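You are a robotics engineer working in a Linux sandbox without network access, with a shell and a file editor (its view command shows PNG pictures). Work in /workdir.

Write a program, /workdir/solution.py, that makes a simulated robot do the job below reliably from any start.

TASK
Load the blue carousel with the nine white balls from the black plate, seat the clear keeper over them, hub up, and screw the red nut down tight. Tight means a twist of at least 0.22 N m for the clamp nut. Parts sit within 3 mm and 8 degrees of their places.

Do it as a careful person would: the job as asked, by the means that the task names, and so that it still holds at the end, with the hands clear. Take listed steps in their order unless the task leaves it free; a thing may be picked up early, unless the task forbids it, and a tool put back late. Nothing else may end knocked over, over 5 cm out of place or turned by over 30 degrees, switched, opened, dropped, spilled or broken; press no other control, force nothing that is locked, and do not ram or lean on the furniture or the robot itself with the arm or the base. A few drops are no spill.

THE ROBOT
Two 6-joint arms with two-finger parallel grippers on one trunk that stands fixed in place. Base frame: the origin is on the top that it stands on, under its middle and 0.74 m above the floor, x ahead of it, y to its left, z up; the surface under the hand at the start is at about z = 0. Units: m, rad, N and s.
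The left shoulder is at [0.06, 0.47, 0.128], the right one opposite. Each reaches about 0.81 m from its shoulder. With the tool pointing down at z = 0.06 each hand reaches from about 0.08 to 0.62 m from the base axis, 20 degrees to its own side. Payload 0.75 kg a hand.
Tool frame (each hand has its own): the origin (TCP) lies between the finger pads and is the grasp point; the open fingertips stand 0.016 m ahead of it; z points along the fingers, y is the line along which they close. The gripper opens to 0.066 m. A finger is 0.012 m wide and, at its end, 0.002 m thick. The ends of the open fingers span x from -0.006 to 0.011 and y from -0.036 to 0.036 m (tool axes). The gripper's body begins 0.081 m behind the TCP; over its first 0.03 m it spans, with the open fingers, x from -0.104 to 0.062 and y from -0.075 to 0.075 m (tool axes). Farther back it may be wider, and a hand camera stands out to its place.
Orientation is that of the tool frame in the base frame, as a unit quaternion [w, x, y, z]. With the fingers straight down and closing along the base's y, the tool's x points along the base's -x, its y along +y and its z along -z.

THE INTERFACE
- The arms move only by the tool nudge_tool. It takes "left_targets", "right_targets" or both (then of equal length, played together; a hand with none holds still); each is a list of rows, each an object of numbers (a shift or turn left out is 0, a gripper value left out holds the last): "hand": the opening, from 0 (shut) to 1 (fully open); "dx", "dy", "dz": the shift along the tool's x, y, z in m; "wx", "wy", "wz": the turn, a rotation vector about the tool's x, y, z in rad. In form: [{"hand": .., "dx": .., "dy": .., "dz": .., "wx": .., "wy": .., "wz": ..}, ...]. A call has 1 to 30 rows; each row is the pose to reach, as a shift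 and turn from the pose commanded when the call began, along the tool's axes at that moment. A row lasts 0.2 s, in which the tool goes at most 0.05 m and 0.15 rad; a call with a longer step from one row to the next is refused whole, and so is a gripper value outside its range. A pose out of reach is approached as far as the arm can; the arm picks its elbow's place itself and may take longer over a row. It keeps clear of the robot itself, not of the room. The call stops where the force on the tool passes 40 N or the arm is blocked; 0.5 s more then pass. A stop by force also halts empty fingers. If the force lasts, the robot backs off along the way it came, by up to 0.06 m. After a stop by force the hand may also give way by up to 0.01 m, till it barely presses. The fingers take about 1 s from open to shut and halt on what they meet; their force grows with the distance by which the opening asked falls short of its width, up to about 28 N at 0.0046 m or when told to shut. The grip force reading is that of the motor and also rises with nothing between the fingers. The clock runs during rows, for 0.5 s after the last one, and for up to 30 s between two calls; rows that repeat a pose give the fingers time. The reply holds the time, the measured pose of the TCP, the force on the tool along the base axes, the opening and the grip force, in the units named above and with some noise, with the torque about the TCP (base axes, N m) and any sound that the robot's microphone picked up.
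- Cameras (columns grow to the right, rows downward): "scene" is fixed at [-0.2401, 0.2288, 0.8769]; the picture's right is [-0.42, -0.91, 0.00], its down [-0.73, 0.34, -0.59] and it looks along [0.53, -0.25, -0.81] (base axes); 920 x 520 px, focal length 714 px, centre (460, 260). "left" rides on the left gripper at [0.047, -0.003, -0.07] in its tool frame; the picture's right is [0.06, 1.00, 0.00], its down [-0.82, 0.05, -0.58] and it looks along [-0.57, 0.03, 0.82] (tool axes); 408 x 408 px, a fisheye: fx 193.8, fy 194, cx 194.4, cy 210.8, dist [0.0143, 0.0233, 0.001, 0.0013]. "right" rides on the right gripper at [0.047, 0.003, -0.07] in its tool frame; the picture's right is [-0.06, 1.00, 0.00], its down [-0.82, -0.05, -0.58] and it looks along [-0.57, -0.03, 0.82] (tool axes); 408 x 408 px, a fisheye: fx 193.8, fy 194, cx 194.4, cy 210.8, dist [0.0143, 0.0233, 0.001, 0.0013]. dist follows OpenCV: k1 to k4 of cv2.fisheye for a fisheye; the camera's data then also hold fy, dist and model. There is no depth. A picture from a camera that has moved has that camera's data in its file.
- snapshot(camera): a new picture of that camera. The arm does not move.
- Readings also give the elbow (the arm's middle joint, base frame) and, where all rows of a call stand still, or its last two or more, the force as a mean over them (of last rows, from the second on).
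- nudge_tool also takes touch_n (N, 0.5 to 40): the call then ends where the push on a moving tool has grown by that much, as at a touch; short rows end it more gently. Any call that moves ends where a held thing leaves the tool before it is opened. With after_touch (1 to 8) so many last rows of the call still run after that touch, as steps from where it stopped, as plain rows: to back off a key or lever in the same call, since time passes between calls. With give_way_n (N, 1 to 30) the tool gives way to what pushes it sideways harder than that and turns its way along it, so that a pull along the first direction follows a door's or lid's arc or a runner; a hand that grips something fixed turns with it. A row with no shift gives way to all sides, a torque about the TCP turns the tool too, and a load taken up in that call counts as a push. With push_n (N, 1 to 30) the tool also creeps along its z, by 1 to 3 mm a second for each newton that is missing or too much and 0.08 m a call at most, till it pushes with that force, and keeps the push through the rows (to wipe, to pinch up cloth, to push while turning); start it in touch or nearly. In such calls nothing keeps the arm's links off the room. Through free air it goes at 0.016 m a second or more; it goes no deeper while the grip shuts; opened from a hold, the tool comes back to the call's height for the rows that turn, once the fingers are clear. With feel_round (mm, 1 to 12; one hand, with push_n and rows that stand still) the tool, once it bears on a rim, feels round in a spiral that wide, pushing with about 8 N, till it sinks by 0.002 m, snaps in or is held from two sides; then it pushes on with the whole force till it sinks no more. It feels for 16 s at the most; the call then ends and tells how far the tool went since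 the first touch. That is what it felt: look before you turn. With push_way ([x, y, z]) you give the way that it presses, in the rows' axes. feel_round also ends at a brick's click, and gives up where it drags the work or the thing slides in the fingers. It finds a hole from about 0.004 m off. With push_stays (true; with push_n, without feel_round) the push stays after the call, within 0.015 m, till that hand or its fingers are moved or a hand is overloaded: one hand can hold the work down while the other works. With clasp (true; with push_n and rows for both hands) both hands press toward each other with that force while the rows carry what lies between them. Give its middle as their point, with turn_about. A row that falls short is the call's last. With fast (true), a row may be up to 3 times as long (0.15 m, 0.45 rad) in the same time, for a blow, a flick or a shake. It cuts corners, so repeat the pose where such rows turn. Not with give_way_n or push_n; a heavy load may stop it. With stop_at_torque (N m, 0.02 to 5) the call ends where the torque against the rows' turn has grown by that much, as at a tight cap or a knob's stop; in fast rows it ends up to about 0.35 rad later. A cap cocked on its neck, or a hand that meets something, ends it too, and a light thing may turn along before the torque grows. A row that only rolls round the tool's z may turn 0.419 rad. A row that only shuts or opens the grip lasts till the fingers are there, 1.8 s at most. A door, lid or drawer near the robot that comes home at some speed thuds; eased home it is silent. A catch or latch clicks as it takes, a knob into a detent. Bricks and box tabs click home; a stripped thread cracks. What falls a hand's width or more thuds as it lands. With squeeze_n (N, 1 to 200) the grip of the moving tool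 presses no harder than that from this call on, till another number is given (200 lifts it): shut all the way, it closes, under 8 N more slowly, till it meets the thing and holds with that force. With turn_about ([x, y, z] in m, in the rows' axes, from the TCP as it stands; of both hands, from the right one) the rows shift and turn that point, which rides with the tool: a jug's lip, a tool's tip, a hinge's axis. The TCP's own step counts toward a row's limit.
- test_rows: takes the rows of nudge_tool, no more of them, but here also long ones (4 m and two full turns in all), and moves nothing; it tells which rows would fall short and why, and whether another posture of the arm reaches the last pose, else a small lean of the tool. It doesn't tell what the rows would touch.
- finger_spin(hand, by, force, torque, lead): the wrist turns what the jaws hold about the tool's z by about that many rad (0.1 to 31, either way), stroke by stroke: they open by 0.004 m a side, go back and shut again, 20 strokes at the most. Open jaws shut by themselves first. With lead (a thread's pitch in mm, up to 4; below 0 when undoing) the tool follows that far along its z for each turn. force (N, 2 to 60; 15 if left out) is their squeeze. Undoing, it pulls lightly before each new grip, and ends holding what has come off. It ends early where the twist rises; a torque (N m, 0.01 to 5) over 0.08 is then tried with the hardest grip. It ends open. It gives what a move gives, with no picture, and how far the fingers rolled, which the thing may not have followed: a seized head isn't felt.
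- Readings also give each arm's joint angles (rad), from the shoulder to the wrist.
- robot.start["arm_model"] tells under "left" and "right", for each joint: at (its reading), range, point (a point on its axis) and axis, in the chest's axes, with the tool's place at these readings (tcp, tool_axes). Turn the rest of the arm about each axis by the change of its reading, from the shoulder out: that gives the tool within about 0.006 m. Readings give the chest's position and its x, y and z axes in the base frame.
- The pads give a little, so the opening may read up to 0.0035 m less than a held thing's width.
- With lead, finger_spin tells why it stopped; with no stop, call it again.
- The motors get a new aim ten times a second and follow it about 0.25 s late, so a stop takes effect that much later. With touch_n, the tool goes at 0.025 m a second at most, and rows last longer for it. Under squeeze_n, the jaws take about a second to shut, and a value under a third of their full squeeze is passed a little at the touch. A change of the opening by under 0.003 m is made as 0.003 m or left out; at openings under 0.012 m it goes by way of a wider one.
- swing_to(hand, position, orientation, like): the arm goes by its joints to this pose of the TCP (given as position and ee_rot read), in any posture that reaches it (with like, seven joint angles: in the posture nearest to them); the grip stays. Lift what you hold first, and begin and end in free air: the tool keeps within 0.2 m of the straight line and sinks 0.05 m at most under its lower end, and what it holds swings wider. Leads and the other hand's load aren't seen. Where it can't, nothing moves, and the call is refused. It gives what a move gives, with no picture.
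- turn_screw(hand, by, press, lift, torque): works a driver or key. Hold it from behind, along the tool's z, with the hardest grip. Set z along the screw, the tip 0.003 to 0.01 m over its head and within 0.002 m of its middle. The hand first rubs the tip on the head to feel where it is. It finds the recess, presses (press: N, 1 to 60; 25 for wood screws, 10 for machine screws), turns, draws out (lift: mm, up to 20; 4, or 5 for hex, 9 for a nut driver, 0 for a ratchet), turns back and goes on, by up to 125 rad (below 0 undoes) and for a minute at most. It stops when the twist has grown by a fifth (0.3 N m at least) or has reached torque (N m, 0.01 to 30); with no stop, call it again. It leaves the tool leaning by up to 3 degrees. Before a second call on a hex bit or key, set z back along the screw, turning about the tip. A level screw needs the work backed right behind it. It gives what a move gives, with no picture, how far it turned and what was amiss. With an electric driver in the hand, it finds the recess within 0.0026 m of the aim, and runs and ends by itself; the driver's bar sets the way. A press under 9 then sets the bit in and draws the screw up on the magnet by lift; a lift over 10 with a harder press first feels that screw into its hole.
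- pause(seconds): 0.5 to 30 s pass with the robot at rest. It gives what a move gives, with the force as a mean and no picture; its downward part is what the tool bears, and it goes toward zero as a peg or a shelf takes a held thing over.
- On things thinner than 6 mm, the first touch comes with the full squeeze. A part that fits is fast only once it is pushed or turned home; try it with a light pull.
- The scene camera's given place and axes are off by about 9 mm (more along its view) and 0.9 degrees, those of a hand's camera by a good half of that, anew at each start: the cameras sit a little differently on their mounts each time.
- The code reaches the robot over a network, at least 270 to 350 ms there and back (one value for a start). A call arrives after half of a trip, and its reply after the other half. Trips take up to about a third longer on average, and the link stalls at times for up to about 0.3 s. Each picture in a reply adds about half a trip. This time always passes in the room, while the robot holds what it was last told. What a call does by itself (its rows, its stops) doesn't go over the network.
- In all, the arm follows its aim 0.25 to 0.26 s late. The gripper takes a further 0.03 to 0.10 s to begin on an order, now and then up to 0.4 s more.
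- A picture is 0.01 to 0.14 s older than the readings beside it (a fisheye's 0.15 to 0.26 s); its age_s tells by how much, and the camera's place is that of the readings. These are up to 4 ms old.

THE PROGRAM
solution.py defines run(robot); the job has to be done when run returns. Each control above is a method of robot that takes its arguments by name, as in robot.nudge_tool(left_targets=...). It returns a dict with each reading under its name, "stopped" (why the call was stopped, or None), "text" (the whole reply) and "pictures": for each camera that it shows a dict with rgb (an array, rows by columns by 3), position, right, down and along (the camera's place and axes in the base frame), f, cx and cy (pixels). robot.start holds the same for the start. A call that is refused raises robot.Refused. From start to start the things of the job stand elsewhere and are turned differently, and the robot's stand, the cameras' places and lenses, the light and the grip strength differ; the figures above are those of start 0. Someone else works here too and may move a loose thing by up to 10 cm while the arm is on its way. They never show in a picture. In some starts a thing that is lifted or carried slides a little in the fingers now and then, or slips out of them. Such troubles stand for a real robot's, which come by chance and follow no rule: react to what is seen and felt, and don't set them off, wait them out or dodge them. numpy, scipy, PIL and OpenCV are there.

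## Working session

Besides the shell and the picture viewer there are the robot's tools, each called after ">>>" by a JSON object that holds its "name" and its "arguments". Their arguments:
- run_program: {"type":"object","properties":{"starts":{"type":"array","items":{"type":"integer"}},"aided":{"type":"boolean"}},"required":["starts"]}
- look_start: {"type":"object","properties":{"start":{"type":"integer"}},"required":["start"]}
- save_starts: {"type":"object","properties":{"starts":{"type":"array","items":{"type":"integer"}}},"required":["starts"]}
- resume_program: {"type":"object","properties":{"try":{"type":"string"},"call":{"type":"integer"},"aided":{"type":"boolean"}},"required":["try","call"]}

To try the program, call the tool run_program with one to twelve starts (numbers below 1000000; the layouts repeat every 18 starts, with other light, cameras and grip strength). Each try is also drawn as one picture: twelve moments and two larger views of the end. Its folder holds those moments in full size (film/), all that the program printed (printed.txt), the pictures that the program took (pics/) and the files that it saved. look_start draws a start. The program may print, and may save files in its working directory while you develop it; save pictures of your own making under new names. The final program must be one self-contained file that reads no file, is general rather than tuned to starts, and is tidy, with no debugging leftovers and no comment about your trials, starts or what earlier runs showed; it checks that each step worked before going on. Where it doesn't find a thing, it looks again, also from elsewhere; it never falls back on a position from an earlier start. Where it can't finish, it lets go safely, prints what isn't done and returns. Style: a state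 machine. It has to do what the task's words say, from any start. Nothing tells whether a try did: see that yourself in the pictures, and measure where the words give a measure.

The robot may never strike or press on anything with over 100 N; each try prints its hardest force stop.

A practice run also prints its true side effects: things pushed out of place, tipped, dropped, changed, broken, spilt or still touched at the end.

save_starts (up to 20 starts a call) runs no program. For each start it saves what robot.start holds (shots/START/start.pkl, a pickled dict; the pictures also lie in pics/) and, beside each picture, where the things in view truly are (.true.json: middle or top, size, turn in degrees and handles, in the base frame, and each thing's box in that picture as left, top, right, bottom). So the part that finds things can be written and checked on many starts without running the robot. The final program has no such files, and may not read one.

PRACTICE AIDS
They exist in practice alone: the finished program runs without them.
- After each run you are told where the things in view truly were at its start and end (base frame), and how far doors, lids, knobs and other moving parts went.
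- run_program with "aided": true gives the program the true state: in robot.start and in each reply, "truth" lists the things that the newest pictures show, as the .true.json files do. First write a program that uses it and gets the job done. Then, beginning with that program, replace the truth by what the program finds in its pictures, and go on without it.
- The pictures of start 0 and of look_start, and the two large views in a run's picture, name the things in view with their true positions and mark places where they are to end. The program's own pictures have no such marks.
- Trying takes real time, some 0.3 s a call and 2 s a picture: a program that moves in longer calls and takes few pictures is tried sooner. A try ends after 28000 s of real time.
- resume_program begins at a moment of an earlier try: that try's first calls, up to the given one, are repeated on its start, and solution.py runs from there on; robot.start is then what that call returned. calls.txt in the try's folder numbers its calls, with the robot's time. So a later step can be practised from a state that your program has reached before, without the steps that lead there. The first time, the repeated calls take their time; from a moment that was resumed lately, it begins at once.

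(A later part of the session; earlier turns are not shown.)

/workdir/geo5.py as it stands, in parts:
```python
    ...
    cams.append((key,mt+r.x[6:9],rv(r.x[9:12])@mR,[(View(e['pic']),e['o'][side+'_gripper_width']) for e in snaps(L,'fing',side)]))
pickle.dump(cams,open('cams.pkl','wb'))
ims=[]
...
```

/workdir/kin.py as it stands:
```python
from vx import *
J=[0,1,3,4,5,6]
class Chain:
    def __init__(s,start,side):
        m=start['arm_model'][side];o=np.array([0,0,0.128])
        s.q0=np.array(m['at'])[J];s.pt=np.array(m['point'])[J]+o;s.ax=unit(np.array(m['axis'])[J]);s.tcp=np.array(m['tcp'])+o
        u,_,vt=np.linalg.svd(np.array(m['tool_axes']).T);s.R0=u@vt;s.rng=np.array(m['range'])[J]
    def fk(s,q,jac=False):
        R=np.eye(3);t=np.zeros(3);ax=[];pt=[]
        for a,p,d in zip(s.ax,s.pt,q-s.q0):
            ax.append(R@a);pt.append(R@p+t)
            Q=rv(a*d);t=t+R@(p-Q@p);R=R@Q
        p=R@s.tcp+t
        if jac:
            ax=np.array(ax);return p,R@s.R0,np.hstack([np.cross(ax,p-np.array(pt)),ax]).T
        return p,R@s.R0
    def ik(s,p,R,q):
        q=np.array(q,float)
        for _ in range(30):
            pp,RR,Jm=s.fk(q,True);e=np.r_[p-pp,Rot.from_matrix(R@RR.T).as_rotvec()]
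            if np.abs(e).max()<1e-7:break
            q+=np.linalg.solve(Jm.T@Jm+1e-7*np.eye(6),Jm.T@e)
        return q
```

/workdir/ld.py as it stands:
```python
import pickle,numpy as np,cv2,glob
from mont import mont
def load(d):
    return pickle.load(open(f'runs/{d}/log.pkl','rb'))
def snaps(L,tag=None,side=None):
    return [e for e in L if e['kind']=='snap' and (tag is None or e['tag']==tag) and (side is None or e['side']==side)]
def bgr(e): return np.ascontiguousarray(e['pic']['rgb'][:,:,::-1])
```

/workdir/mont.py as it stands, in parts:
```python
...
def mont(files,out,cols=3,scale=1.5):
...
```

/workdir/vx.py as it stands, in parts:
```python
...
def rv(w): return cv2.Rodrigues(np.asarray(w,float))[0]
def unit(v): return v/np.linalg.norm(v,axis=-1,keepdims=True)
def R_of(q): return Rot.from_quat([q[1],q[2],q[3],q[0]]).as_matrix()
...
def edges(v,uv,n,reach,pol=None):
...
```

View /workdir/pics/a.png

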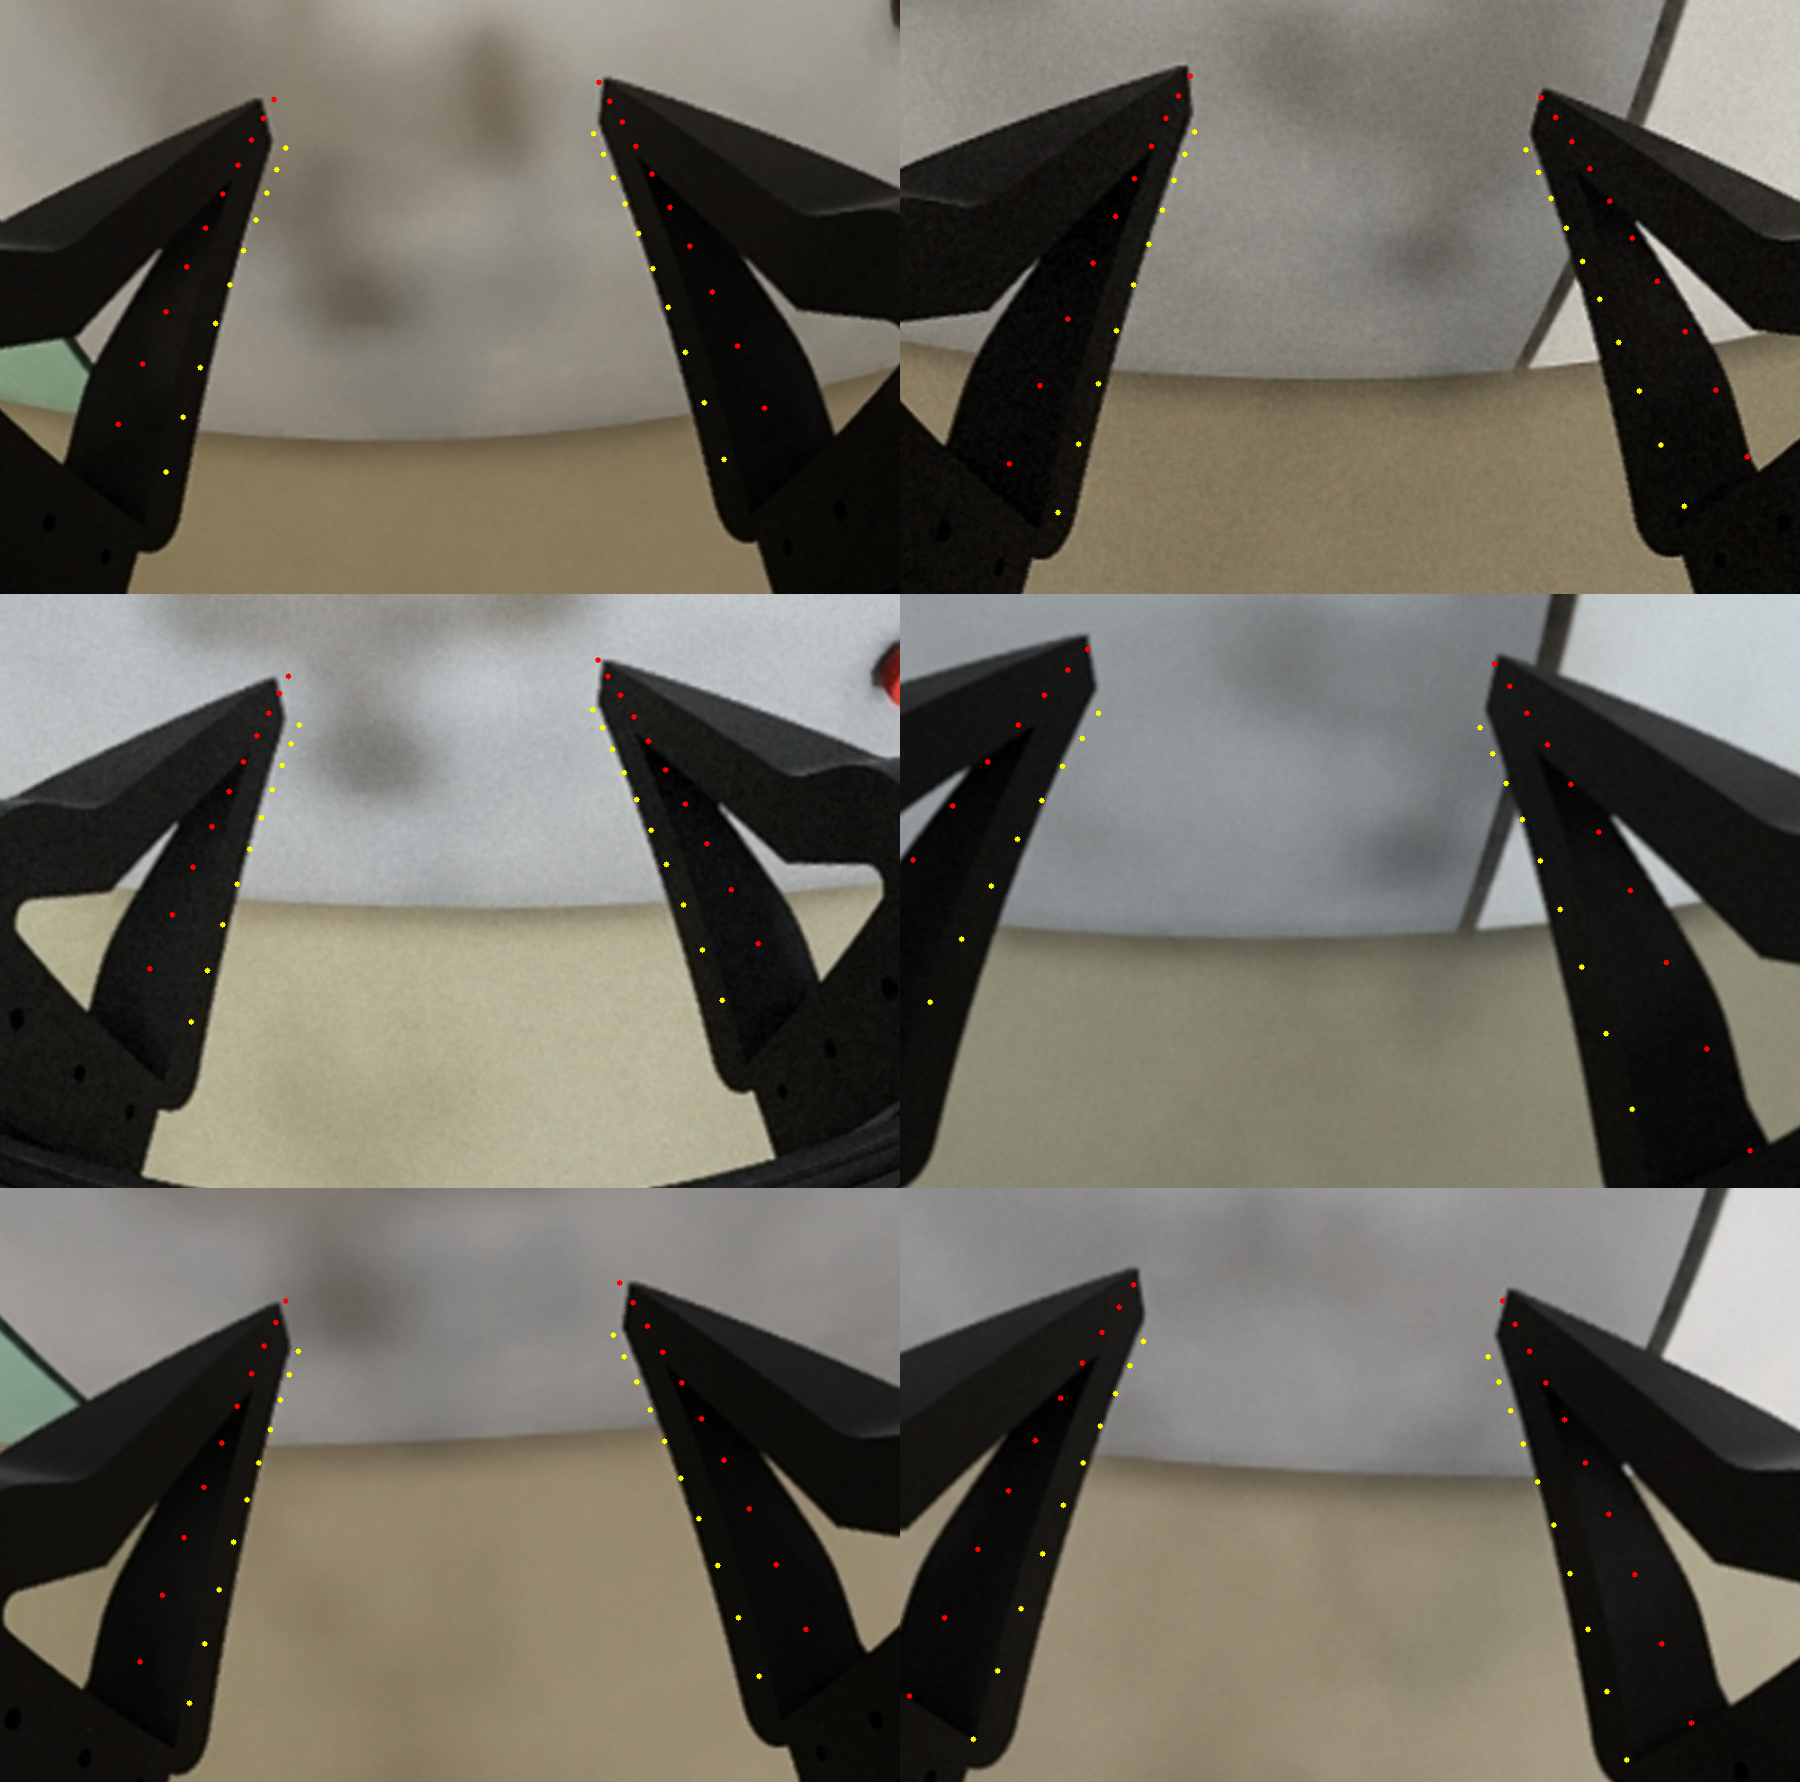

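```bash
cd /workdir; cat > geo6.py <<'EOF'
from geo1 import *
np.set_printoptions(linewidth=200,suppress=True,precision=2)
cams=pickle.load(open('cams.pkl','rb'))
def model(g,w):
    # g in mm: A(x,y,z), inner far (x,y) at z=-45, B(x), outer near (x,y), outer far (x,y) at z=-20
    A=np.array([g[0],g[1],g[2]]);A2=np.array([g[3],g[4],-45]);B=np.array([g[5],g[1],g[2]]);C=np.array([g[5],g[6],g[2]]);C2=np.array([g[7],g[8],-20])
    P=[];T=[];S=[]
    for s in (-1,1):
        for a,b,n,lo,hi in ((A2,A,24,0,0.95),(A,B,5,0.25,0.75),(C,C2,20,0.08,1)):
            f=np.linspace(lo,hi,n)[:,None];p=(a+f*(b-a))/1000+[0,w/2,0]
            P.append(p*[1,s,1]);T.append(np.tile(unit(b-a)*[1,s,1],(n,1)));S.append(np.full(n,s))
    return np.vstack(P),np.vstack(T),np.concatenate(S)
g0=np.array([-4,0.3,16,-11,0.3,6.5,1.5,15,20.])
def m1(v,t,R,g,w,reach):
    P,T,S=model(g,w);uv=v.pix((P-t)@R);tt=unit(v.pix((P+1e-4*T-t)@R)-uv);n=np.stack([tt[:,1],-tt[:,0]],1)*-S[:,None]
    off,st,dark=edges(v,uv,n,reach,pol=[.58,.58,.58]);return uv+off[:,None]*n,n,st>15
x=np.r_[g0,np.zeros(36)]
for reach in (14,8,5,3,2):
    M=[[m1(v,t+x[9+6*i:12+6*i]/1000,rv(x[12+6*i:15+6*i]/100)@R,x[:9],w,reach) for v,w in V[:4]] for i,(k,t,R,V) in enumerate(cams)]
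    def res(x):
        out=[]
        for i,(k,t,R,V) in enumerate(cams):
            for (v,w),(e,n,ok) in zip(V,M[i]):
                P=model(x[:9],w)[0];out.append(np.sum((v.pix((P-t-x[9+6*i:12+6*i]/1000)@(rv(x[12+6*i:15+6*i]/100)@R))-e)*n,1)[ok])
        return np.r_[np.concatenate(out),(x[9:].reshape(6,6)/[0.3,0.3,3,0.15,0.15,0.15]).ravel()*0.7,(x[2]-16)*0.7]
    r=least_squares(res,x,loss='soft_l1',f_scale=max(.3,reach/8),max_nfev=15);x=r.x
    print(reach,x[:9],np.median(np.abs(r.fun)))
print(x[9:].reshape(6,6))
ims=[]
for i,(k,t,R,V) in enumerate(cams):
    print(k,t*1000+x[9+6*i:12+6*i])
    v,w=V[i%3];im=cv2.resize(v.img[:,:,::-1].astype(np.uint8),None,fx=3,fy=3,interpolation=cv2.INTER_CUBIC)
    for u in v.pix((model(x[:9],w)[0]-t-x[9+6*i:12+6*i]/1000)@(rv(x[12+6*i:15+6*i]/100)@R)):cv2.circle(im,tuple(((u+.5)*3).astype(int).tolist()),2,(0,255,255),-1)
    ims.append(im[440:1100,100:1100])
mont(ims,'pics/a.png',3,0.6)
EOF
python3 geo6.py
```

```text
14 [  9.9    3.36  13.96 -48.23  11.05  21.26 -43.61  18.61  17.56] 0.828962250108495
8 [ 21.08   2.2   14.96 -97.96  22.31  30.12 -35.72  25.23 -34.57] 0.770549384430693
5 [  45.     -1.96   15.86 -151.18   33.39   30.62  -13.65   20.26  -39.07] 0.34733220581704405
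3 [  42.78   -3.23   16.12 -151.59   36.5    34.32  -14.55   17.64  -41.92] 0.12521357706138403
2 [  54.42   -6.2    15.96 -148.65   37.3    39.32   -6.83    9.79  -51.56] 0.15609917380157984
[[ 0.09 -0.07  7.04  0.01  0.01  0.02]
 [ 0.4   0.04  5.5  -0.01  0.   -0.01]
 [-0.12  0.09 -3.37 -0.01 -0.02 -0.02]
 [-0.    0.   -0.69  0.    0.   -0.  ]
 [ 0.07 -0.07  0.18  0.01  0.01  0.01]
 [-0.11  0.24 -8.67 -0.02 -0.01 -0.02]]
('003_start0', 'right') [ 51.25   3.09 -70.18]
('003_start0', 'left') [ 46.63  -8.65 -64.15]
('003_start3', 'right') [ 50.53   1.11 -87.02]
('003_start3', 'left') [ 37.38   3.98 -59.69]
('003_start9', 'right') [ 52.36  -0.77 -72.53]
('003_start9', 'left') [ 47.4    0.5  -72.67]
```

View /workdir/pics/a.png

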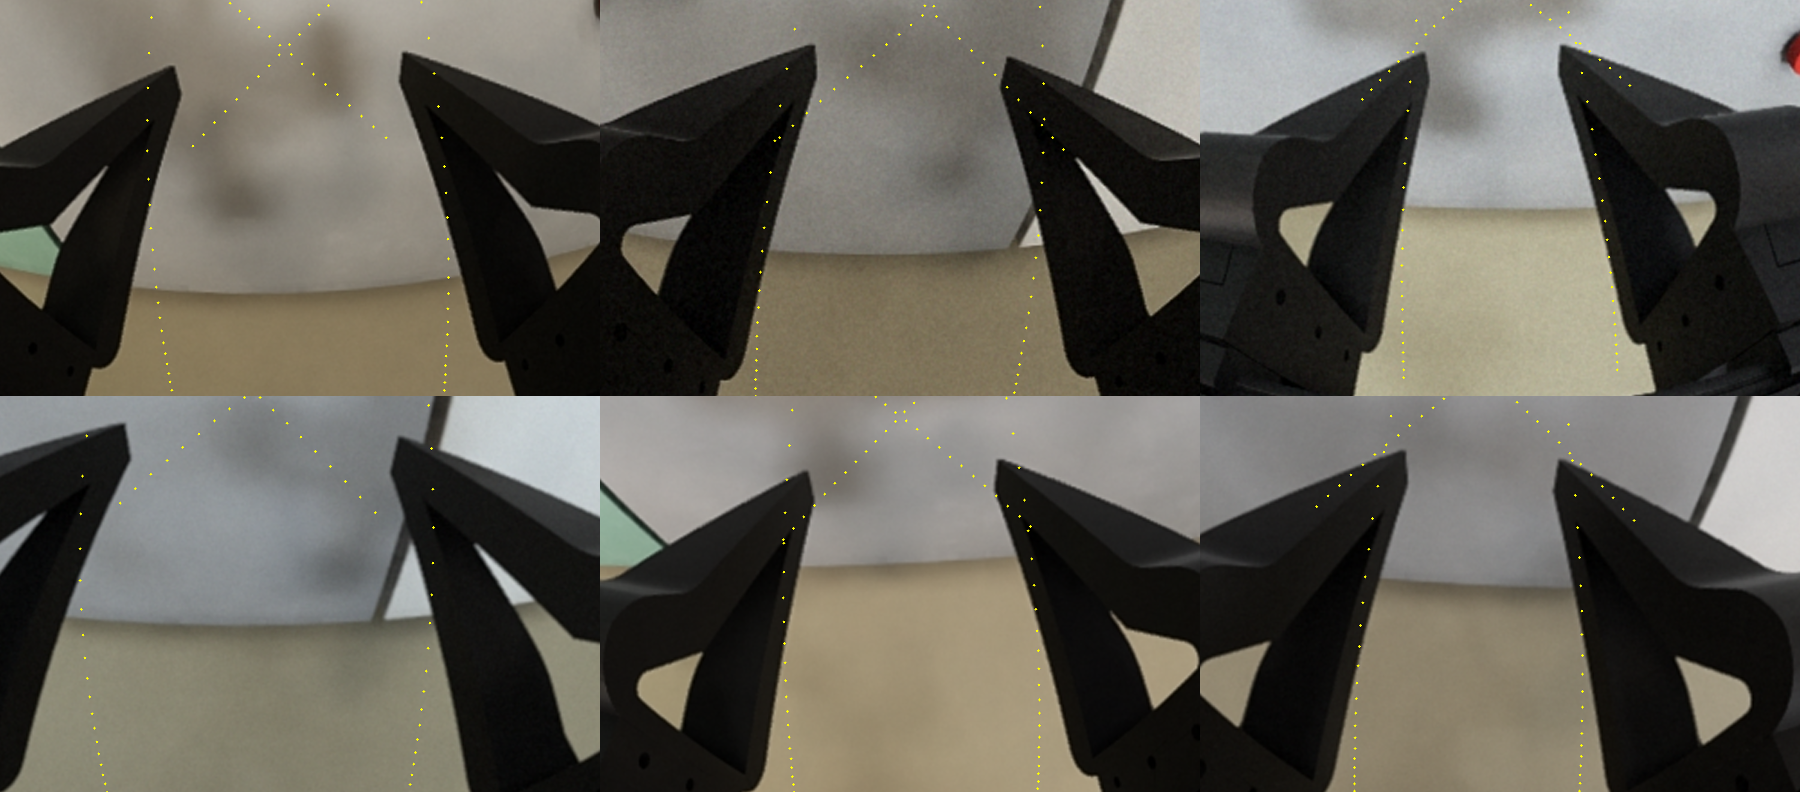

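```bash
cd /workdir; sed -i 's/\*-S\[:,None\]/*S[:,None]/; s/g0=np.array(\[-4,0.3,16,-11,0.3,6.5,1.5,15,20.\])/g0=np.array([-4,0.3,16,-11,0.3,6.5,1.5,14,18.])/; s/for reach in (14,8,5,3,2)/for reach in (10,8,5,3,2,2)/' geo6.py; python3 geo6.py
```

```text
10 [ -1.63  -0.05  16.13 -21.32   5.16   8.12   2.08  15.42  18.  ] 0.13021272793680205
8 [ -1.7   -0.    15.36 -23.56   6.15   8.09   1.92  15.17  17.61] 0.10144398536413293
5 [ -1.72   0.    15.52 -23.66   6.18   8.08   1.88  15.18  17.68] 0.08964842691082618
3 [ -1.72  -0.    15.7  -23.73   6.2    8.08   1.88  15.21  17.77] 0.084345397782296
2 [ -1.73   0.    15.75 -23.77   6.21   8.07   1.89  15.21  17.79] 0.08203654782932811
2 [ -1.71  -0.    15.75 -23.77   6.21   8.09   1.85  15.22  17.78] 0.0810540832284286
[[-0.91  1.31  4.68  0.1   0.01  0.89]
 [ 0.32  0.11 -0.33 -0.1  -0.   -0.01]
 [-0.27  0.84  5.32  0.08 -0.02 -0.07]
 [ 0.24 -0.73 -0.56 -0.07  0.   -1.22]
 [ 0.2   0.15  3.83  0.06  0.01  0.56]
 [-0.15 -1.36 -1.25 -0.14 -0.01 -0.95]]
('003_start0', 'right') [ 50.24   4.47 -72.54]
('003_start0', 'left') [ 46.54  -8.58 -69.98]
('003_start3', 'right') [ 50.38   1.86 -78.33]
('003_start3', 'left') [ 37.63   3.25 -59.56]
('003_start9', 'right') [ 52.49  -0.55 -68.88]
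('003_start9', 'left') [ 47.36  -1.11 -65.26]
```

View /workdir/pics/a.png

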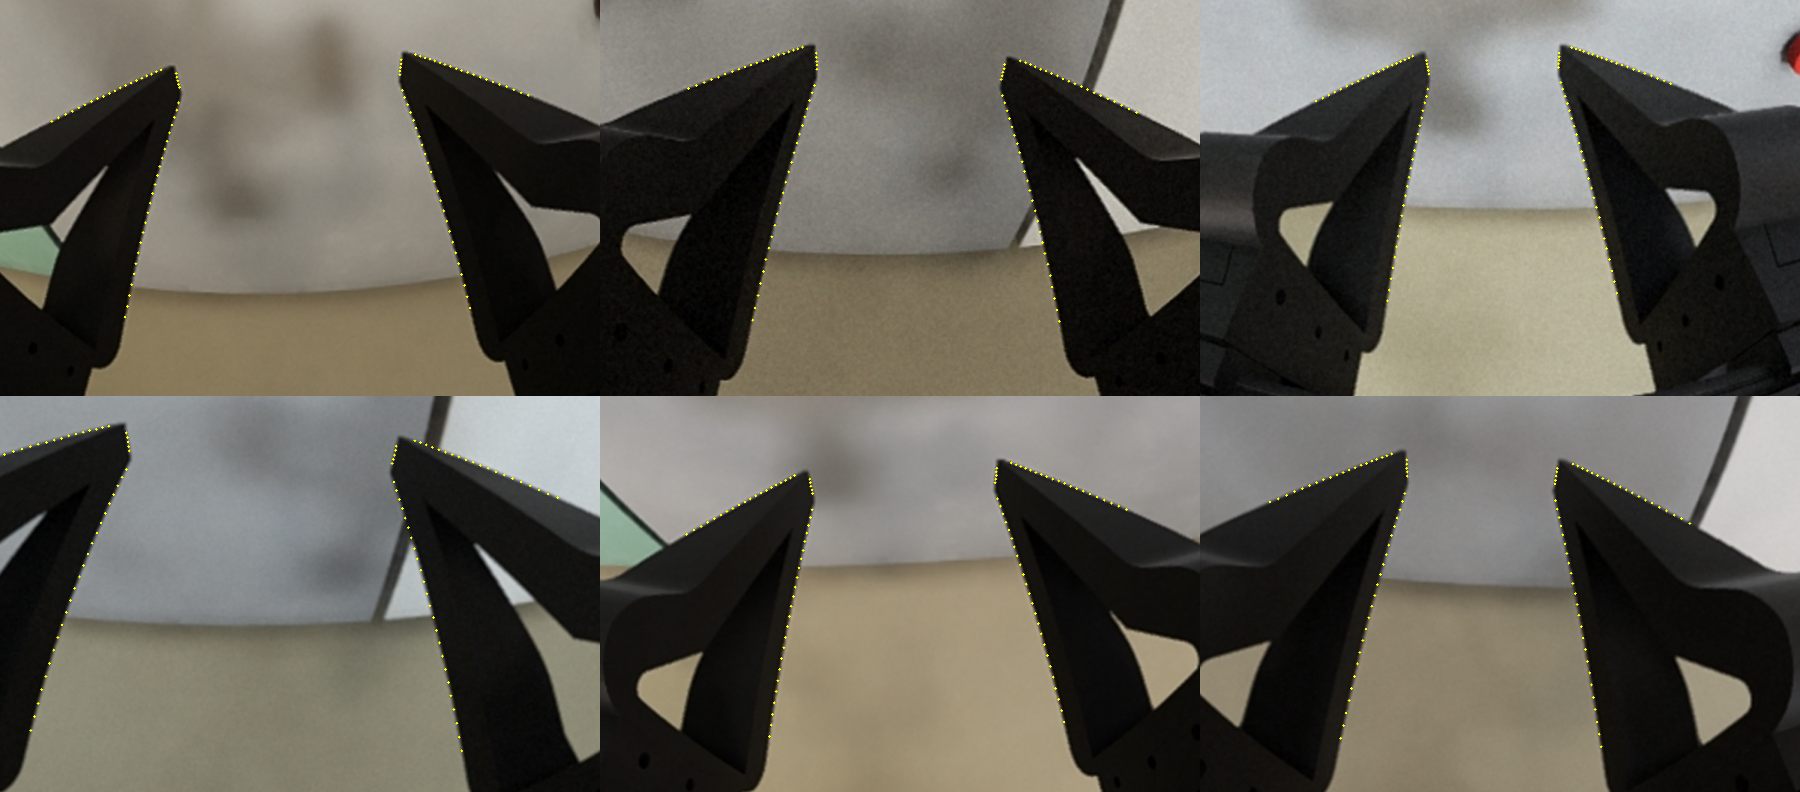

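```bash
cd /workdir; (sed -n '1,5p' vx.py; sed -n '2,$p' kin.py) > solution.py; cat >> solution.py <<'EOF'
import pickle
np.set_printoptions(linewidth=200,suppress=True,precision=1)
DOWN=np.diag([-1.,1,-1])
def down(yaw): return rv([0,0,yaw])@DOWN
def lg(R): return Rot.from_matrix(R).as_rotvec()
LOG=[]
class Arm:
    def __init__(s,robot,side):
        s.r=robot;s.side=side;s.ch=Chain(robot.start,side);s.read(robot.start);s.cmd=s.q.copy()
        s.lag={1:np.array([-3,-12,-5,-5,-4,-4])/1000,-1:np.array([3,8,16,5,4,4])/1000}
    def read(s,o):
        s.o=o;s.p=np.array(o[s.side+'_position']);s.R=R_of(o[s.side+'_ee_rot'])
        s.q=s.ch.ik(s.p,s.R,np.array(o[s.side+'_joint angles'])[J])
    def swing(s,p,R):
        x,y,z,w=Rot.from_matrix(R).as_quat()
        o=s.r.swing_to(hand=s.side,position=list(map(float,p)),orientation=[w,x,y,z],like=s.o[s.side+'_joint angles'])
        s.read(o);s.cmd=s.ch.ik(p,R,s.q);print('swing lag',(s.q-s.cmd)*1000,o['time_s'],o['stopped'],o['text'][-80:].replace('\n','|'))
    def play(s,qs):
        p0,R0=s.ch.fk(s.cmd);rows=[]
        for q in qs:
            p,R=s.ch.fk(q);rows.append(dict(zip(('dx','dy','dz','wx','wy','wz'),map(float,np.r_[R0.T@(p-p0),lg(R0.T@R)]))))
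        o=s.r.nudge_tool(**{s.side+'_targets':rows});s.cmd=qs[-1].copy();s.read(o)
        LOG.append((s.side,qs,s.q,o))
    def step(s,p,R,relax,hold=2):
        qt=s.ch.ik(p,R,s.q);e=qt-s.q;thr=np.array([.3,.3,.4,1.5,1.5,3])/1000
        d=np.sign(e)*(np.abs(e)>thr);mid=(s.lag[1]+s.lag[-1])/2
        lag=np.where(d>0,s.lag[1],np.where(d<0,s.lag[-1],mid))
        n=int(np.ceil(np.linalg.norm(p-s.p)/0.012))+1
        qs=[s.q+e*(d!=0)*np.sin(np.pi/2*(i+1)/n)**2-lag for i in range(n)]
        qs+=[qs[-1]]*hold
        if relax: qs.append(qs[-1]+lag-mid)
        q0=s.q;push=qs[n-1];s.play(qs)
        obs=s.q-push
        for k in (1,-1): s.lag[k]=np.where(d==k,obs,s.lag[k])
        print('  want',e*1000,'left',(qt-s.q)*1000,'mm',(s.p-p)*1000,'| +',s.lag[1]*1000,'-',s.lag[-1]*1000)
def run(robot):
    a=Arm(robot,'right');rng=np.random.default_rng(0)
    c=np.array([0.235,-0.02,0.13])
    a.swing(c+[0,0,0.03],down(0));a.swing(c,down(0));a.swing(c+[0.002,0,0],down(0))
    for j in range(6):
        q0=a.cmd.copy();e=np.eye(6)[j]
        out=[]
        for k in (10,20,30,35,40,35,30,25,20,15,10,5,0,-5,-10):
            a.play([q0+e*k/1000*(0.5 if j in(0,) else 1)]*2);out.append(((a.q-q0)[j]*1000,(a.q-a.cmd)[j]*1000))
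        a.play([q0]*2)
        print('joint',j,'q',np.array(out)[:,0],'\n      lag',np.array(out)[:,1])
    for relax in (False,True):
        print('relax',relax)
        for t in range(6):
            p=c+rng.uniform(-1,1,3)*(0.02 if t%3==0 else 0.003)
            print(' target',(p-a.p)*1000)
            for i in range(4):
                a.step(p,down(0),relax)
                if np.linalg.norm(a.p-p)<0.0004:break
            o=robot.pause(seconds=2);a.read(o);print('  after pause',(a.p-p)*1000)
    pickle.dump(LOG,open('log.pkl','wb'))
    print('.\n'*1000)
EOF
```

```text
(no output)
```

>>> {"name": "run_program", "arguments": {"starts": [0], "aided": true}}

```text
start 0: the program ran to its end; ended at 247 s after 158 calls; force stops 0; side effects: none; picture: runs/004_start0/film.png
truly, at the start (base frame, m): scan carousel middle [0.238, -0.023, 0.041], turned -86.0 degrees; sample ball middle [0.246, 0.286, 0.031], turned -96.0 degrees; sample ball middle [0.238, 0.217, 0.031], turned -96.0 degrees; sample ball middle [0.23, 0.147, 0.031], turned -96.0 degrees; sample ball middle [0.315, 0.279, 0.031], turned -96.0 degrees; sample ball middle [0.308, 0.209, 0.031], turned -96.0 degrees; sample ball middle [0.3, 0.14, 0.031], turned -96.0 degrees; sample ball middle [0.385, 0.271, 0.031], turned -96.0 degrees; sample ball middle [0.377, 0.202, 0.031], turned -96.0 degrees; sample ball middle [0.37, 0.132, 0.031], turned -96.0 degrees; ball keeper middle [0.28, -0.289, 0.009], turned -52.0 degrees; clamp nut middle [0.395, -0.126, 0.009], turned -157.0 degrees; pocket plate middle [0.308, 0.209, 0.008], turned -96.0 degrees
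truly, at the end (base frame, m): scan carousel middle [0.238, -0.023, 0.041], turned -86.0 degrees; sample ball middle [0.246, 0.286, 0.031], turned -96.0 degrees; sample ball middle [0.238, 0.217, 0.031], turned -96.0 degrees; sample ball middle [0.23, 0.147, 0.031], turned -96.0 degrees; sample ball middle [0.315, 0.279, 0.031], turned -96.0 degrees; sample ball middle [0.308, 0.209, 0.031], turned -96.0 degrees; sample ball middle [0.3, 0.14, 0.031], turned -96.0 degrees; sample ball middle [0.385, 0.271, 0.031], turned -96.0 degrees; sample ball middle [0.377, 0.202, 0.031], turned -96.0 degrees; sample ball middle [0.37, 0.132, 0.031], turned -96.0 degrees; ball keeper middle [0.28, -0.289, 0.009], turned -52.0 degrees; clamp nut middle [0.395, -0.126, 0.009], turned -157.0 degrees; pocket plate middle [0.308, 0.209, 0.008], turned -96.0 degrees
.4  4.2] left [ 0.4  0.4 -5.  -1.1  1.9  4.6] mm [-0.3 -0.8 -1.3] | + [-1.3  2.6 12.9  0.2 -6.9 -6. ] - [ 0.6 29.4 19.5  2.8 -4.3  1. ]
  want [ 0.4  0.4 -5.  -1.1  1.9  4.6] left [-0.2 -4.   4.  -3.  -3.3 -5.8] mm [-0.5  0.5 -0.8] | + [-1.1  6.7 12.9  0.2 -3.6 -0.2] - [ 0.6 29.4 15.5  2.8 -4.3  1. ]
  want [-0.2 -4.   4.  -3.  -3.3 -5.8] left [-0.3  0.6  2.9 -4.8  3.3  4.4] mm [-0.5  1.6  1.1] | + [-1.1  6.7 10.1  0.2 -3.6 -0.2] - [ 0.6 28.8 15.5  7.7 -7.5 -3.4]
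  after pause [-0.5  1.4  1. ]
.
.
.
.
.
.
.
.
.
.
.
.
.
.
.
.
.
.
.
.
.
.
.
.
.
.
.
.
.
.
.
.
.
.
.
.
.
.
.
.
.
.
.
.
.
.
.
.
.
.
.
.
.
.
.
.
.
.
.
.
.
.
.
.
.
.
.
.
.
.
.
.
.
.
.
.
.
.
.
.
.
.
.
.
.
.
.
.
.
.
.
.
.
.
.
.
.
.
.
.
.
.
.
.
.
.
.
.
.
.
.
.
.
.
.
.
.
.
.
.
.
.
.
.
.
.
.
.
.
.
.
.
.
.
.
.
.
.
.
.
.
.
.
.
.
.
.
.
.
.
.
.
.
.
.
.
.
.
.
.
.
.
.
.
.
.
.
.
.
.
.
.
.
.
.
.
.
.
.
.
.
.
.
.
.
.
.
.
.
.
.
.
.
.
.
.
.
.
.
.
.
.
.
.
.
.
.
.
.
.
.
.
.
.
.
.
.
.
.
.
.
.
.
.
.
.
.
.
.
.
.
.
.
.
.
.
.
.
.
.
.
.
.
.
.
.
.
.
.
.
.
.
.
.
.
.
.
.
.
.
.
.
.
.
.
.
.
.
.
.
.
.
.
.
.
.
.
.
.
.
.
.
.
.
.
.
.
.
.
.
.
.
.
.
.
.
.
.
.
.
.
.
.
.
.
.
.
.
.
.
.
.
.
.
.
.
.
.
.
.
.
.
.
.
.
.
.
.
.
.
.
.
.
.
.
.
.
.
.
.
.
.
.
.
.
.
.
.
.
.
.
.
.
.
.
.
.
.
.
.
.
.
.
.
.
.
.
.
.
.
.
.
.
.
.
.
.
.
.
.
.
.
.
.
.
.
.
.
.
.
.
.
.
.
.
.
.
.
.
.
.
.
.
.
.
.
.
.
.
.
.
.
.
.
.
.
.
.
.
.
.
.
.
.
.
.
.
.
.
.
.
.
.
.
.
.
.
.
.
.
.
.
.
.
.
.
.
.
.
.
.
.
.
.
.
.
.
.
.
.
.
.
.
.
.
.
.
.
.
.
.
.
.
.
.
.
.
.
.
.
.
.
.
.
.
.
.
.
.
.
.
.
.
.
.
.
.
.
.
.
.
.
.
.
.
.
.
.
.
.
.
.
.
.
.
.
.
.
.
.
.
.
.
.
.
.
.
.
.
.
.
.
.
.
.
.
.
.
.
.
.
.
.
.
.
.
.
.
.
.
.
.
.
.
.
.
.
.
.
.
.
.
.
.
.
.
.
.
.
.
.
.
.
.
.
.
.
.
.
.
.
.
.
.
.
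.
.
.
.
.
.
.
.
.
.
.
.
.
.
.
.
.
.
.
.
.
.
.
.
.
.
.
.
.
.
.
.
.
.
.
.
.
.
.
.
.
.
.
.
.
.
.
.
.
.
.
.
.
.
.
.
.
.
.
.
.
.
.
.
.
.
.
.
.
.
.
.
.
.
.
.
.
.
.
.
.
.
.
.
.
.
.
.
.
.
.
.
.
.
.
.
.
.
.
.
.
.
.
.
.
.
.
.
.
.
.
.
.
.
.
.
.
.
.
.
.
.
.
.
.
.
.
.
.
.
.
.
.
.
.
.
.
.
.
.
.
.
.
.
.
.
.
.
.
.
.
.
.
.
.
.
.
.
.
.
.
.
.
.
.
.
.
.
.
.
.
.
.
.
.
.
.
.
.
.
.
.
.
.
.
.
.
.
.
.
.
.
.
.
.
.
.
.
.
.
.
.
.
.
.
.
.
.
.
.
.
.
.
.
.
.
.
.
.
.
.
.
.
.
.
.
.
.
.
.
.
.
.
.
.
.
.
.
.
.
.
.
.
.
.
.
.
.
.
.
.
.
.
.
.
.
.
.
.
.
.
.
.
.
.
.
.
.
.
.
.
.
.
.
.
.
.
.
.
.
.
.
.
.
.
.
.
.
.
.
.
.
.
.
.
.
.
.
.
.
.
.
.
.
.
.
.
.
.
.
.
.
.
.
.
.
.
.
.
.
.
.
.
.
.
.
.
.
.
.
.
.
.
.
.
.
.
.
.
.
.
.
.
.
.
.
.
.
.
.
.
.
.
.
.
.
.
.
.
.
.
.
.
.
.
.
.
.
.
.
.
.
.
.
.
.
.
.
.
.
.
.
.
.
.
.
.
.
.
.
.
.
.
.
.
.
.
.
.
.
.
.
.
.
.
.
.
.
.
.
.
.
.
.
.
```

```bash
cd /workdir; grep -v '^\.$' runs/004_start0/printed.txt | cut -c1-190 | head -52
```

```text
swing lag [-1.  35.5 -4.5  0.6  5.8 -5.1] 1.6 None 02, -0.0, 0.128]|chest axes: [[1.0, 0.0, 0.0], [0.0, 1.0, 0.0], [0.0, 0.0, 1.0]]
swing lag [-1.6 24.2 -3.3 -0.2  6.9 -3.5] 2.7 None 02, -0.0, 0.128]|chest axes: [[1.0, 0.0, 0.0], [0.0, 1.0, 0.0], [0.0, 0.0, 1.0]]
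swing lag [ 1.9 20.   4.6  0.5  1.4 -0.2] 3.8 None 02, -0.0, 0.128]|chest axes: [[1.0, 0.0, 0.0], [0.0, 1.0, 0.0], [0.0, 0.0, 1.0]]
joint 0 q [ 2.2  9.1 13.6 15.7 16.8 16.8 16.8 14.9 14.5 11.3 10.6  7.2  6.5  2.9 -0.5] 
      lag [-2.8 -0.9 -1.4 -1.8 -3.2 -0.7  1.8  2.4  4.5  3.8  5.6  4.7  6.5  5.4  4.5]
joint 1 q [17.3 28.3 32.1 43.5 46.5 47.9 48.2 47.6 46.6 48.3 46.8 38.7 31.4 31.3 20.7] 
      lag [ 7.3  8.3  2.1  8.5  6.5 12.9 18.2 22.6 26.6 33.3 36.8 33.7 31.4 36.3 30.7]
joint 2 q [19.8 25.4 35.1 40.5 42.3 41.9 39.  39.2 30.  29.  21.6 20.1 16.6  8.2  2. ] 
      lag [ 9.8  5.4  5.1  5.5  2.3  6.9  9.  14.2 10.  14.  11.6 15.1 16.6 13.2 12. ]
joint 3 q [ 6.5 18.9 26.8 29.5 38.5 38.5 38.5 28.3 28.3 21.2 12.2 12.2  4.6  4.6 -4.4] 
      lag [-3.5 -1.1 -3.2 -5.5 -1.5  3.5  8.5  3.3  8.3  6.2  2.2  7.2  4.6  9.6  5.6]
joint 4 q [ -3.1  14.7  20.9  25.2  33.2  36.5  25.   25.1  15.9  16.    5.8   6.4  -5.7  -5.4 -18.4] 
      lag [-13.1  -5.3  -9.1  -9.8  -6.8   1.5  -5.    0.1  -4.1   1.   -4.2   1.4  -5.7  -0.4  -8.4]
joint 5 q [ 5.6 13.6 22.8 28.1 34.5 34.5 31.1 31.1 25.2 19.8 14.7  8.8  5.8 -0.5 -6.6] 
      lag [-4.4 -6.4 -7.2 -6.9 -5.5 -0.5  1.1  6.1  5.2  4.8  4.7  3.8  5.8  4.5  3.4]
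relax False
 target [ 4.7 -6.8 -8.7]
  want [-13.6 -26.7  72.8  -1.9 -68.3  -7.3] left [  4.7 -22.7  -7.4  -1.9   3.3   9.1] mm [  1.   -2.4 -12.9] | + [ -3.  -12.    2.4  -5.   -4.   -4. ] - [-1.7 30.7 16.   6.9  0.7 -5.1]
  want [  4.7 -22.7  -7.4  -1.9   3.3   9.1] left [ 2.  -0.9 -1.4 -1.1 -0.3  6.2] mm [ 0.5 -0.7 -0.8] | + [ -5.  -12.    2.4  -5.   -3.7 -10.2] - [-1.7 31.6 17.4  8.   0.7 -5.1]
  want [ 2.  -0.9 -1.4 -1.1 -0.3  6.2] left [ 0.3  2.   1.7 -3.1  3.7 -3.1] mm [0.  1.3 1.5] | + [ -5.3 -12.    2.4  -5.   -3.7  -7.2] - [-1.7 29.6 15.7  8.   0.7 -5.1]
  want [ 0.3  2.   1.7 -3.1  3.7 -3.1] left [  0.3 -14.6  -4.4   1.3   0.1  -4. ] mm [-0.2 -1.5 -8.2] | + [-5.3  2.6  6.8 -5.  -3.8 -7.2] - [-1.7 29.6 15.7  6.7  0.7 -1.1]
  after pause [-0.5 -2.  -9.1]
 target [-7.9 13.1 30. ]
  want [ 25.   -3.1 -96.8   0.9  76.4  22.9] left [-1.1  0.4 -5.  -0.5  0.1 -3. ] mm [-1.  -0.9 -1.3] | + [-4.2  2.6  6.8 -5.  -3.9 -4.1] - [-1.7 29.2 20.7  6.7  0.7 -1.1]
  want [-1.1  0.4 -5.  -0.5  0.1 -3. ] left [-1.4  1.5 -4.  -1.9  1.8 -3.2] mm [-1.2 -0.2 -0.5] | + [-4.2  1.2  6.8 -5.  -3.9 -4.1] - [-0.3 29.2 24.7  6.7  0.7  2. ]
  want [-1.4  1.5 -4.  -1.9  1.8 -3.2] left [-1.7 -0.8 -0.3 -0.7  3.  -3.6] mm [-0.7  0.8 -0.5] | + [-4.2  1.9  6.8 -5.  -6.9 -4.1] - [ 1.4 29.2 25.   7.4  0.7  5.6]
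  want [-1.7 -0.8 -0.3 -0.7  3.  -3.6] left [-1.7 -1.6  3.6 -1.2 -4.7  4.5] mm [-1.   0.3  0.3] | + [-4.2  1.9  6.8 -5.  -2.3 -4.1] - [ 3.1 30.7 25.   7.4  0.7  1.1]
  after pause [-0.8  0.3  1.2]
 target [ 4.3 -0.8 -3.4]
  want [-9.   4.6  4.   0.  -8.7 -3. ] left [ 1.1 -0.2 -3.3 -2.6  4.6 -2.5] mm [ 0.1  0.1 -1.1] | + [-4.2  2.1 10.1 -5.  -2.3 -4.1] - [ 2.  30.7 25.   7.4 -3.9  1.1]
  want [ 1.1 -0.2 -3.3 -2.6  4.6 -2.5] left [-0.3 -1.6  4.5  0.4  1.6 -0.3] mm [0.5 1.3 0.5] | + [-3.9  2.1 10.1 -5.  -3.9 -4.1] - [ 2.  30.7 20.5  7.  -3.9  1.1]
  want [-0.3 -1.6  4.5  0.4  1.6 -0.3] left [-1.   3.3 -3.3  0.4  4.4  1. ] mm [-0.3  0.2  0.6] | + [-3.9  2.1 13.3 -5.  -8.3 -4.1] - [ 2.  27.4 20.5  7.  -3.9  1.1]
  want [-1.   3.3 -3.3  0.4  4.4  1. ] left [-0.2  2.8 -2.4 -0.7  1.5 -0.1] mm [-0.3 -0.2  0.6] | + [-3.9 -0.7 13.3 -5.  -9.7 -4.1] - [ 2.2 27.4 22.9  7.  -3.9  1.1]
  after pause [-0.1  0.1  0.7]
 target [ 16.9  11.1 -20.9]
  want [-23.6  78.  -59.    0.4 -14.5 -23.6] left [ 0.1  0.9 -4.2 -0.3 -1.1  0.1] mm [-0.5 -1.1 -0.8] | + [-3.9 -1.5 13.3 -5.  -9.7 -4.1] - [ 2.2 27.4 27.1  7.  -2.8  1. ]
  want [ 0.1  0.9 -4.2 -0.3 -1.1  0.1] left [-0.2 -0.1 -2.1  0.8  0.4 -0.3] mm [-0.1 -0.4 -0.7] | + [-3.9 -1.4 13.3 -5.  -9.7 -4.1] - [ 2.2 27.4 29.3  7.  -2.8  1. ]
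  want [-0.2 -0.1 -2.1  0.8  0.4 -0.3] left [-0.4 -1.2  7.   1.1 -3.2 -0.6] mm [0.4 1.  1.5] | + [-3.9 -1.4 13.3 -5.  -9.7 -4.1] - [ 2.2 27.4 22.3  7.  -2.8  1. ]
  want [-0.4 -1.2  7.   1.1 -3.2 -0.6] left [-0.5 -0.6  4.3  1.1 -1.1 -0.6] mm [0.3 0.8 1. ] | + [-3.9 -1.4  9.  -5.  -9.7 -4.1] - [ 2.6 28.  22.3  7.  -1.6  1. ]
  after pause [0.2 0.5 1.3]
 target [-15.5 -15.9  20. ]
  want [ 16.5 -86.7  76.1   1.1  13.2  16.4] left [-2.8 -2.3  2.1  1.5 -3.5 -1. ] mm [-1.   0.2 -0.5] | + [-1.1 -1.4  7.  -5.  -6.2 -3.1] - [ 2.6 30.2 22.3  7.  -1.6  1. ]
  want [-2.8 -2.3  2.1  1.5 -3.5 -1. ] left [ 0.1  3.7 -2.2  1.5  5.5 -0.1] mm [0.6 0.4 1.1] | + [-1.1 -1.4  9.1 -5.  -6.2 -3.1] - [ 2.5 26.6 22.3  7.  -7.2  1. ]
  want [ 0.1  3.7 -2.2  1.5  5.5 -0.1] left [ 1.3 -3.8  0.4 -6.8 -1.5  2.2] mm [-0.7  0.1 -1.7] | + [-1.1  2.4  9.1  1.8 -4.8 -3.1] - [ 2.5 26.6 21.9  7.  -7.2  1. ]
  want [ 1.3 -3.8  0.4 -6.8 -1.5  2.2] left [ 0.5 -3.   0.5  2.2 -3.1  2.2] mm [ 0.5 -0.7 -1.3] | + [-1.6  2.4  8.6  1.8 -4.8 -3.1] - [ 2.5 29.6 21.9  4.8 -7.2  1. ]
  after pause [ 0.4 -1.  -1. ]
 target [-4.4  6.  -0.2]
  want [ 12.2  10.6 -16.8   2.2   0.6  13.9] left [-1.  -0.1 -1.7  1.9  2.5  0.8] mm [-0.1  0.1 -0.5] | + [-0.7  2.5  8.6 -0.1 -4.8 -3.9] - [ 2.5 29.6 23.6  4.8 -7.2  1. ]
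  want [-1.  -0.1 -1.7  1.9  2.5  0.8] left [ 2.2  0.4  5.2 -2.2 -0.   6.5] mm [1.  0.9 1.8] | + [-0.7  2.5  8.6  2.1 -4.7 -3.9] - [ 0.3 29.6 18.4  4.8 -7.2  1. ]
  want [ 2.2  0.4  5.2 -2.2 -0.   6.5] left [ 3.2 -1.2  1.4 -3.8 -1.7  7.7] mm [ 0.7 -0.3 -0.1] | + [ -3.8   3.7   7.2   2.1  -4.7 -11.6] - [ 0.3 29.6 18.4  8.5 -7.2  1. ]
  want [ 3.2 -1.2  1.4 -3.8 -1.7  7.7] left [ 1.8  0.   1.1 -1.2 -3.7 -4. ] mm [ 0.4 -0.7  0.4] | + [-5.7  3.7  6.   2.1 -4.7 -7.6] - [ 0.3 29.6 18.4  9.7 -3.5  1. ]
  after pause [ 0.2 -1.   0.6]
```

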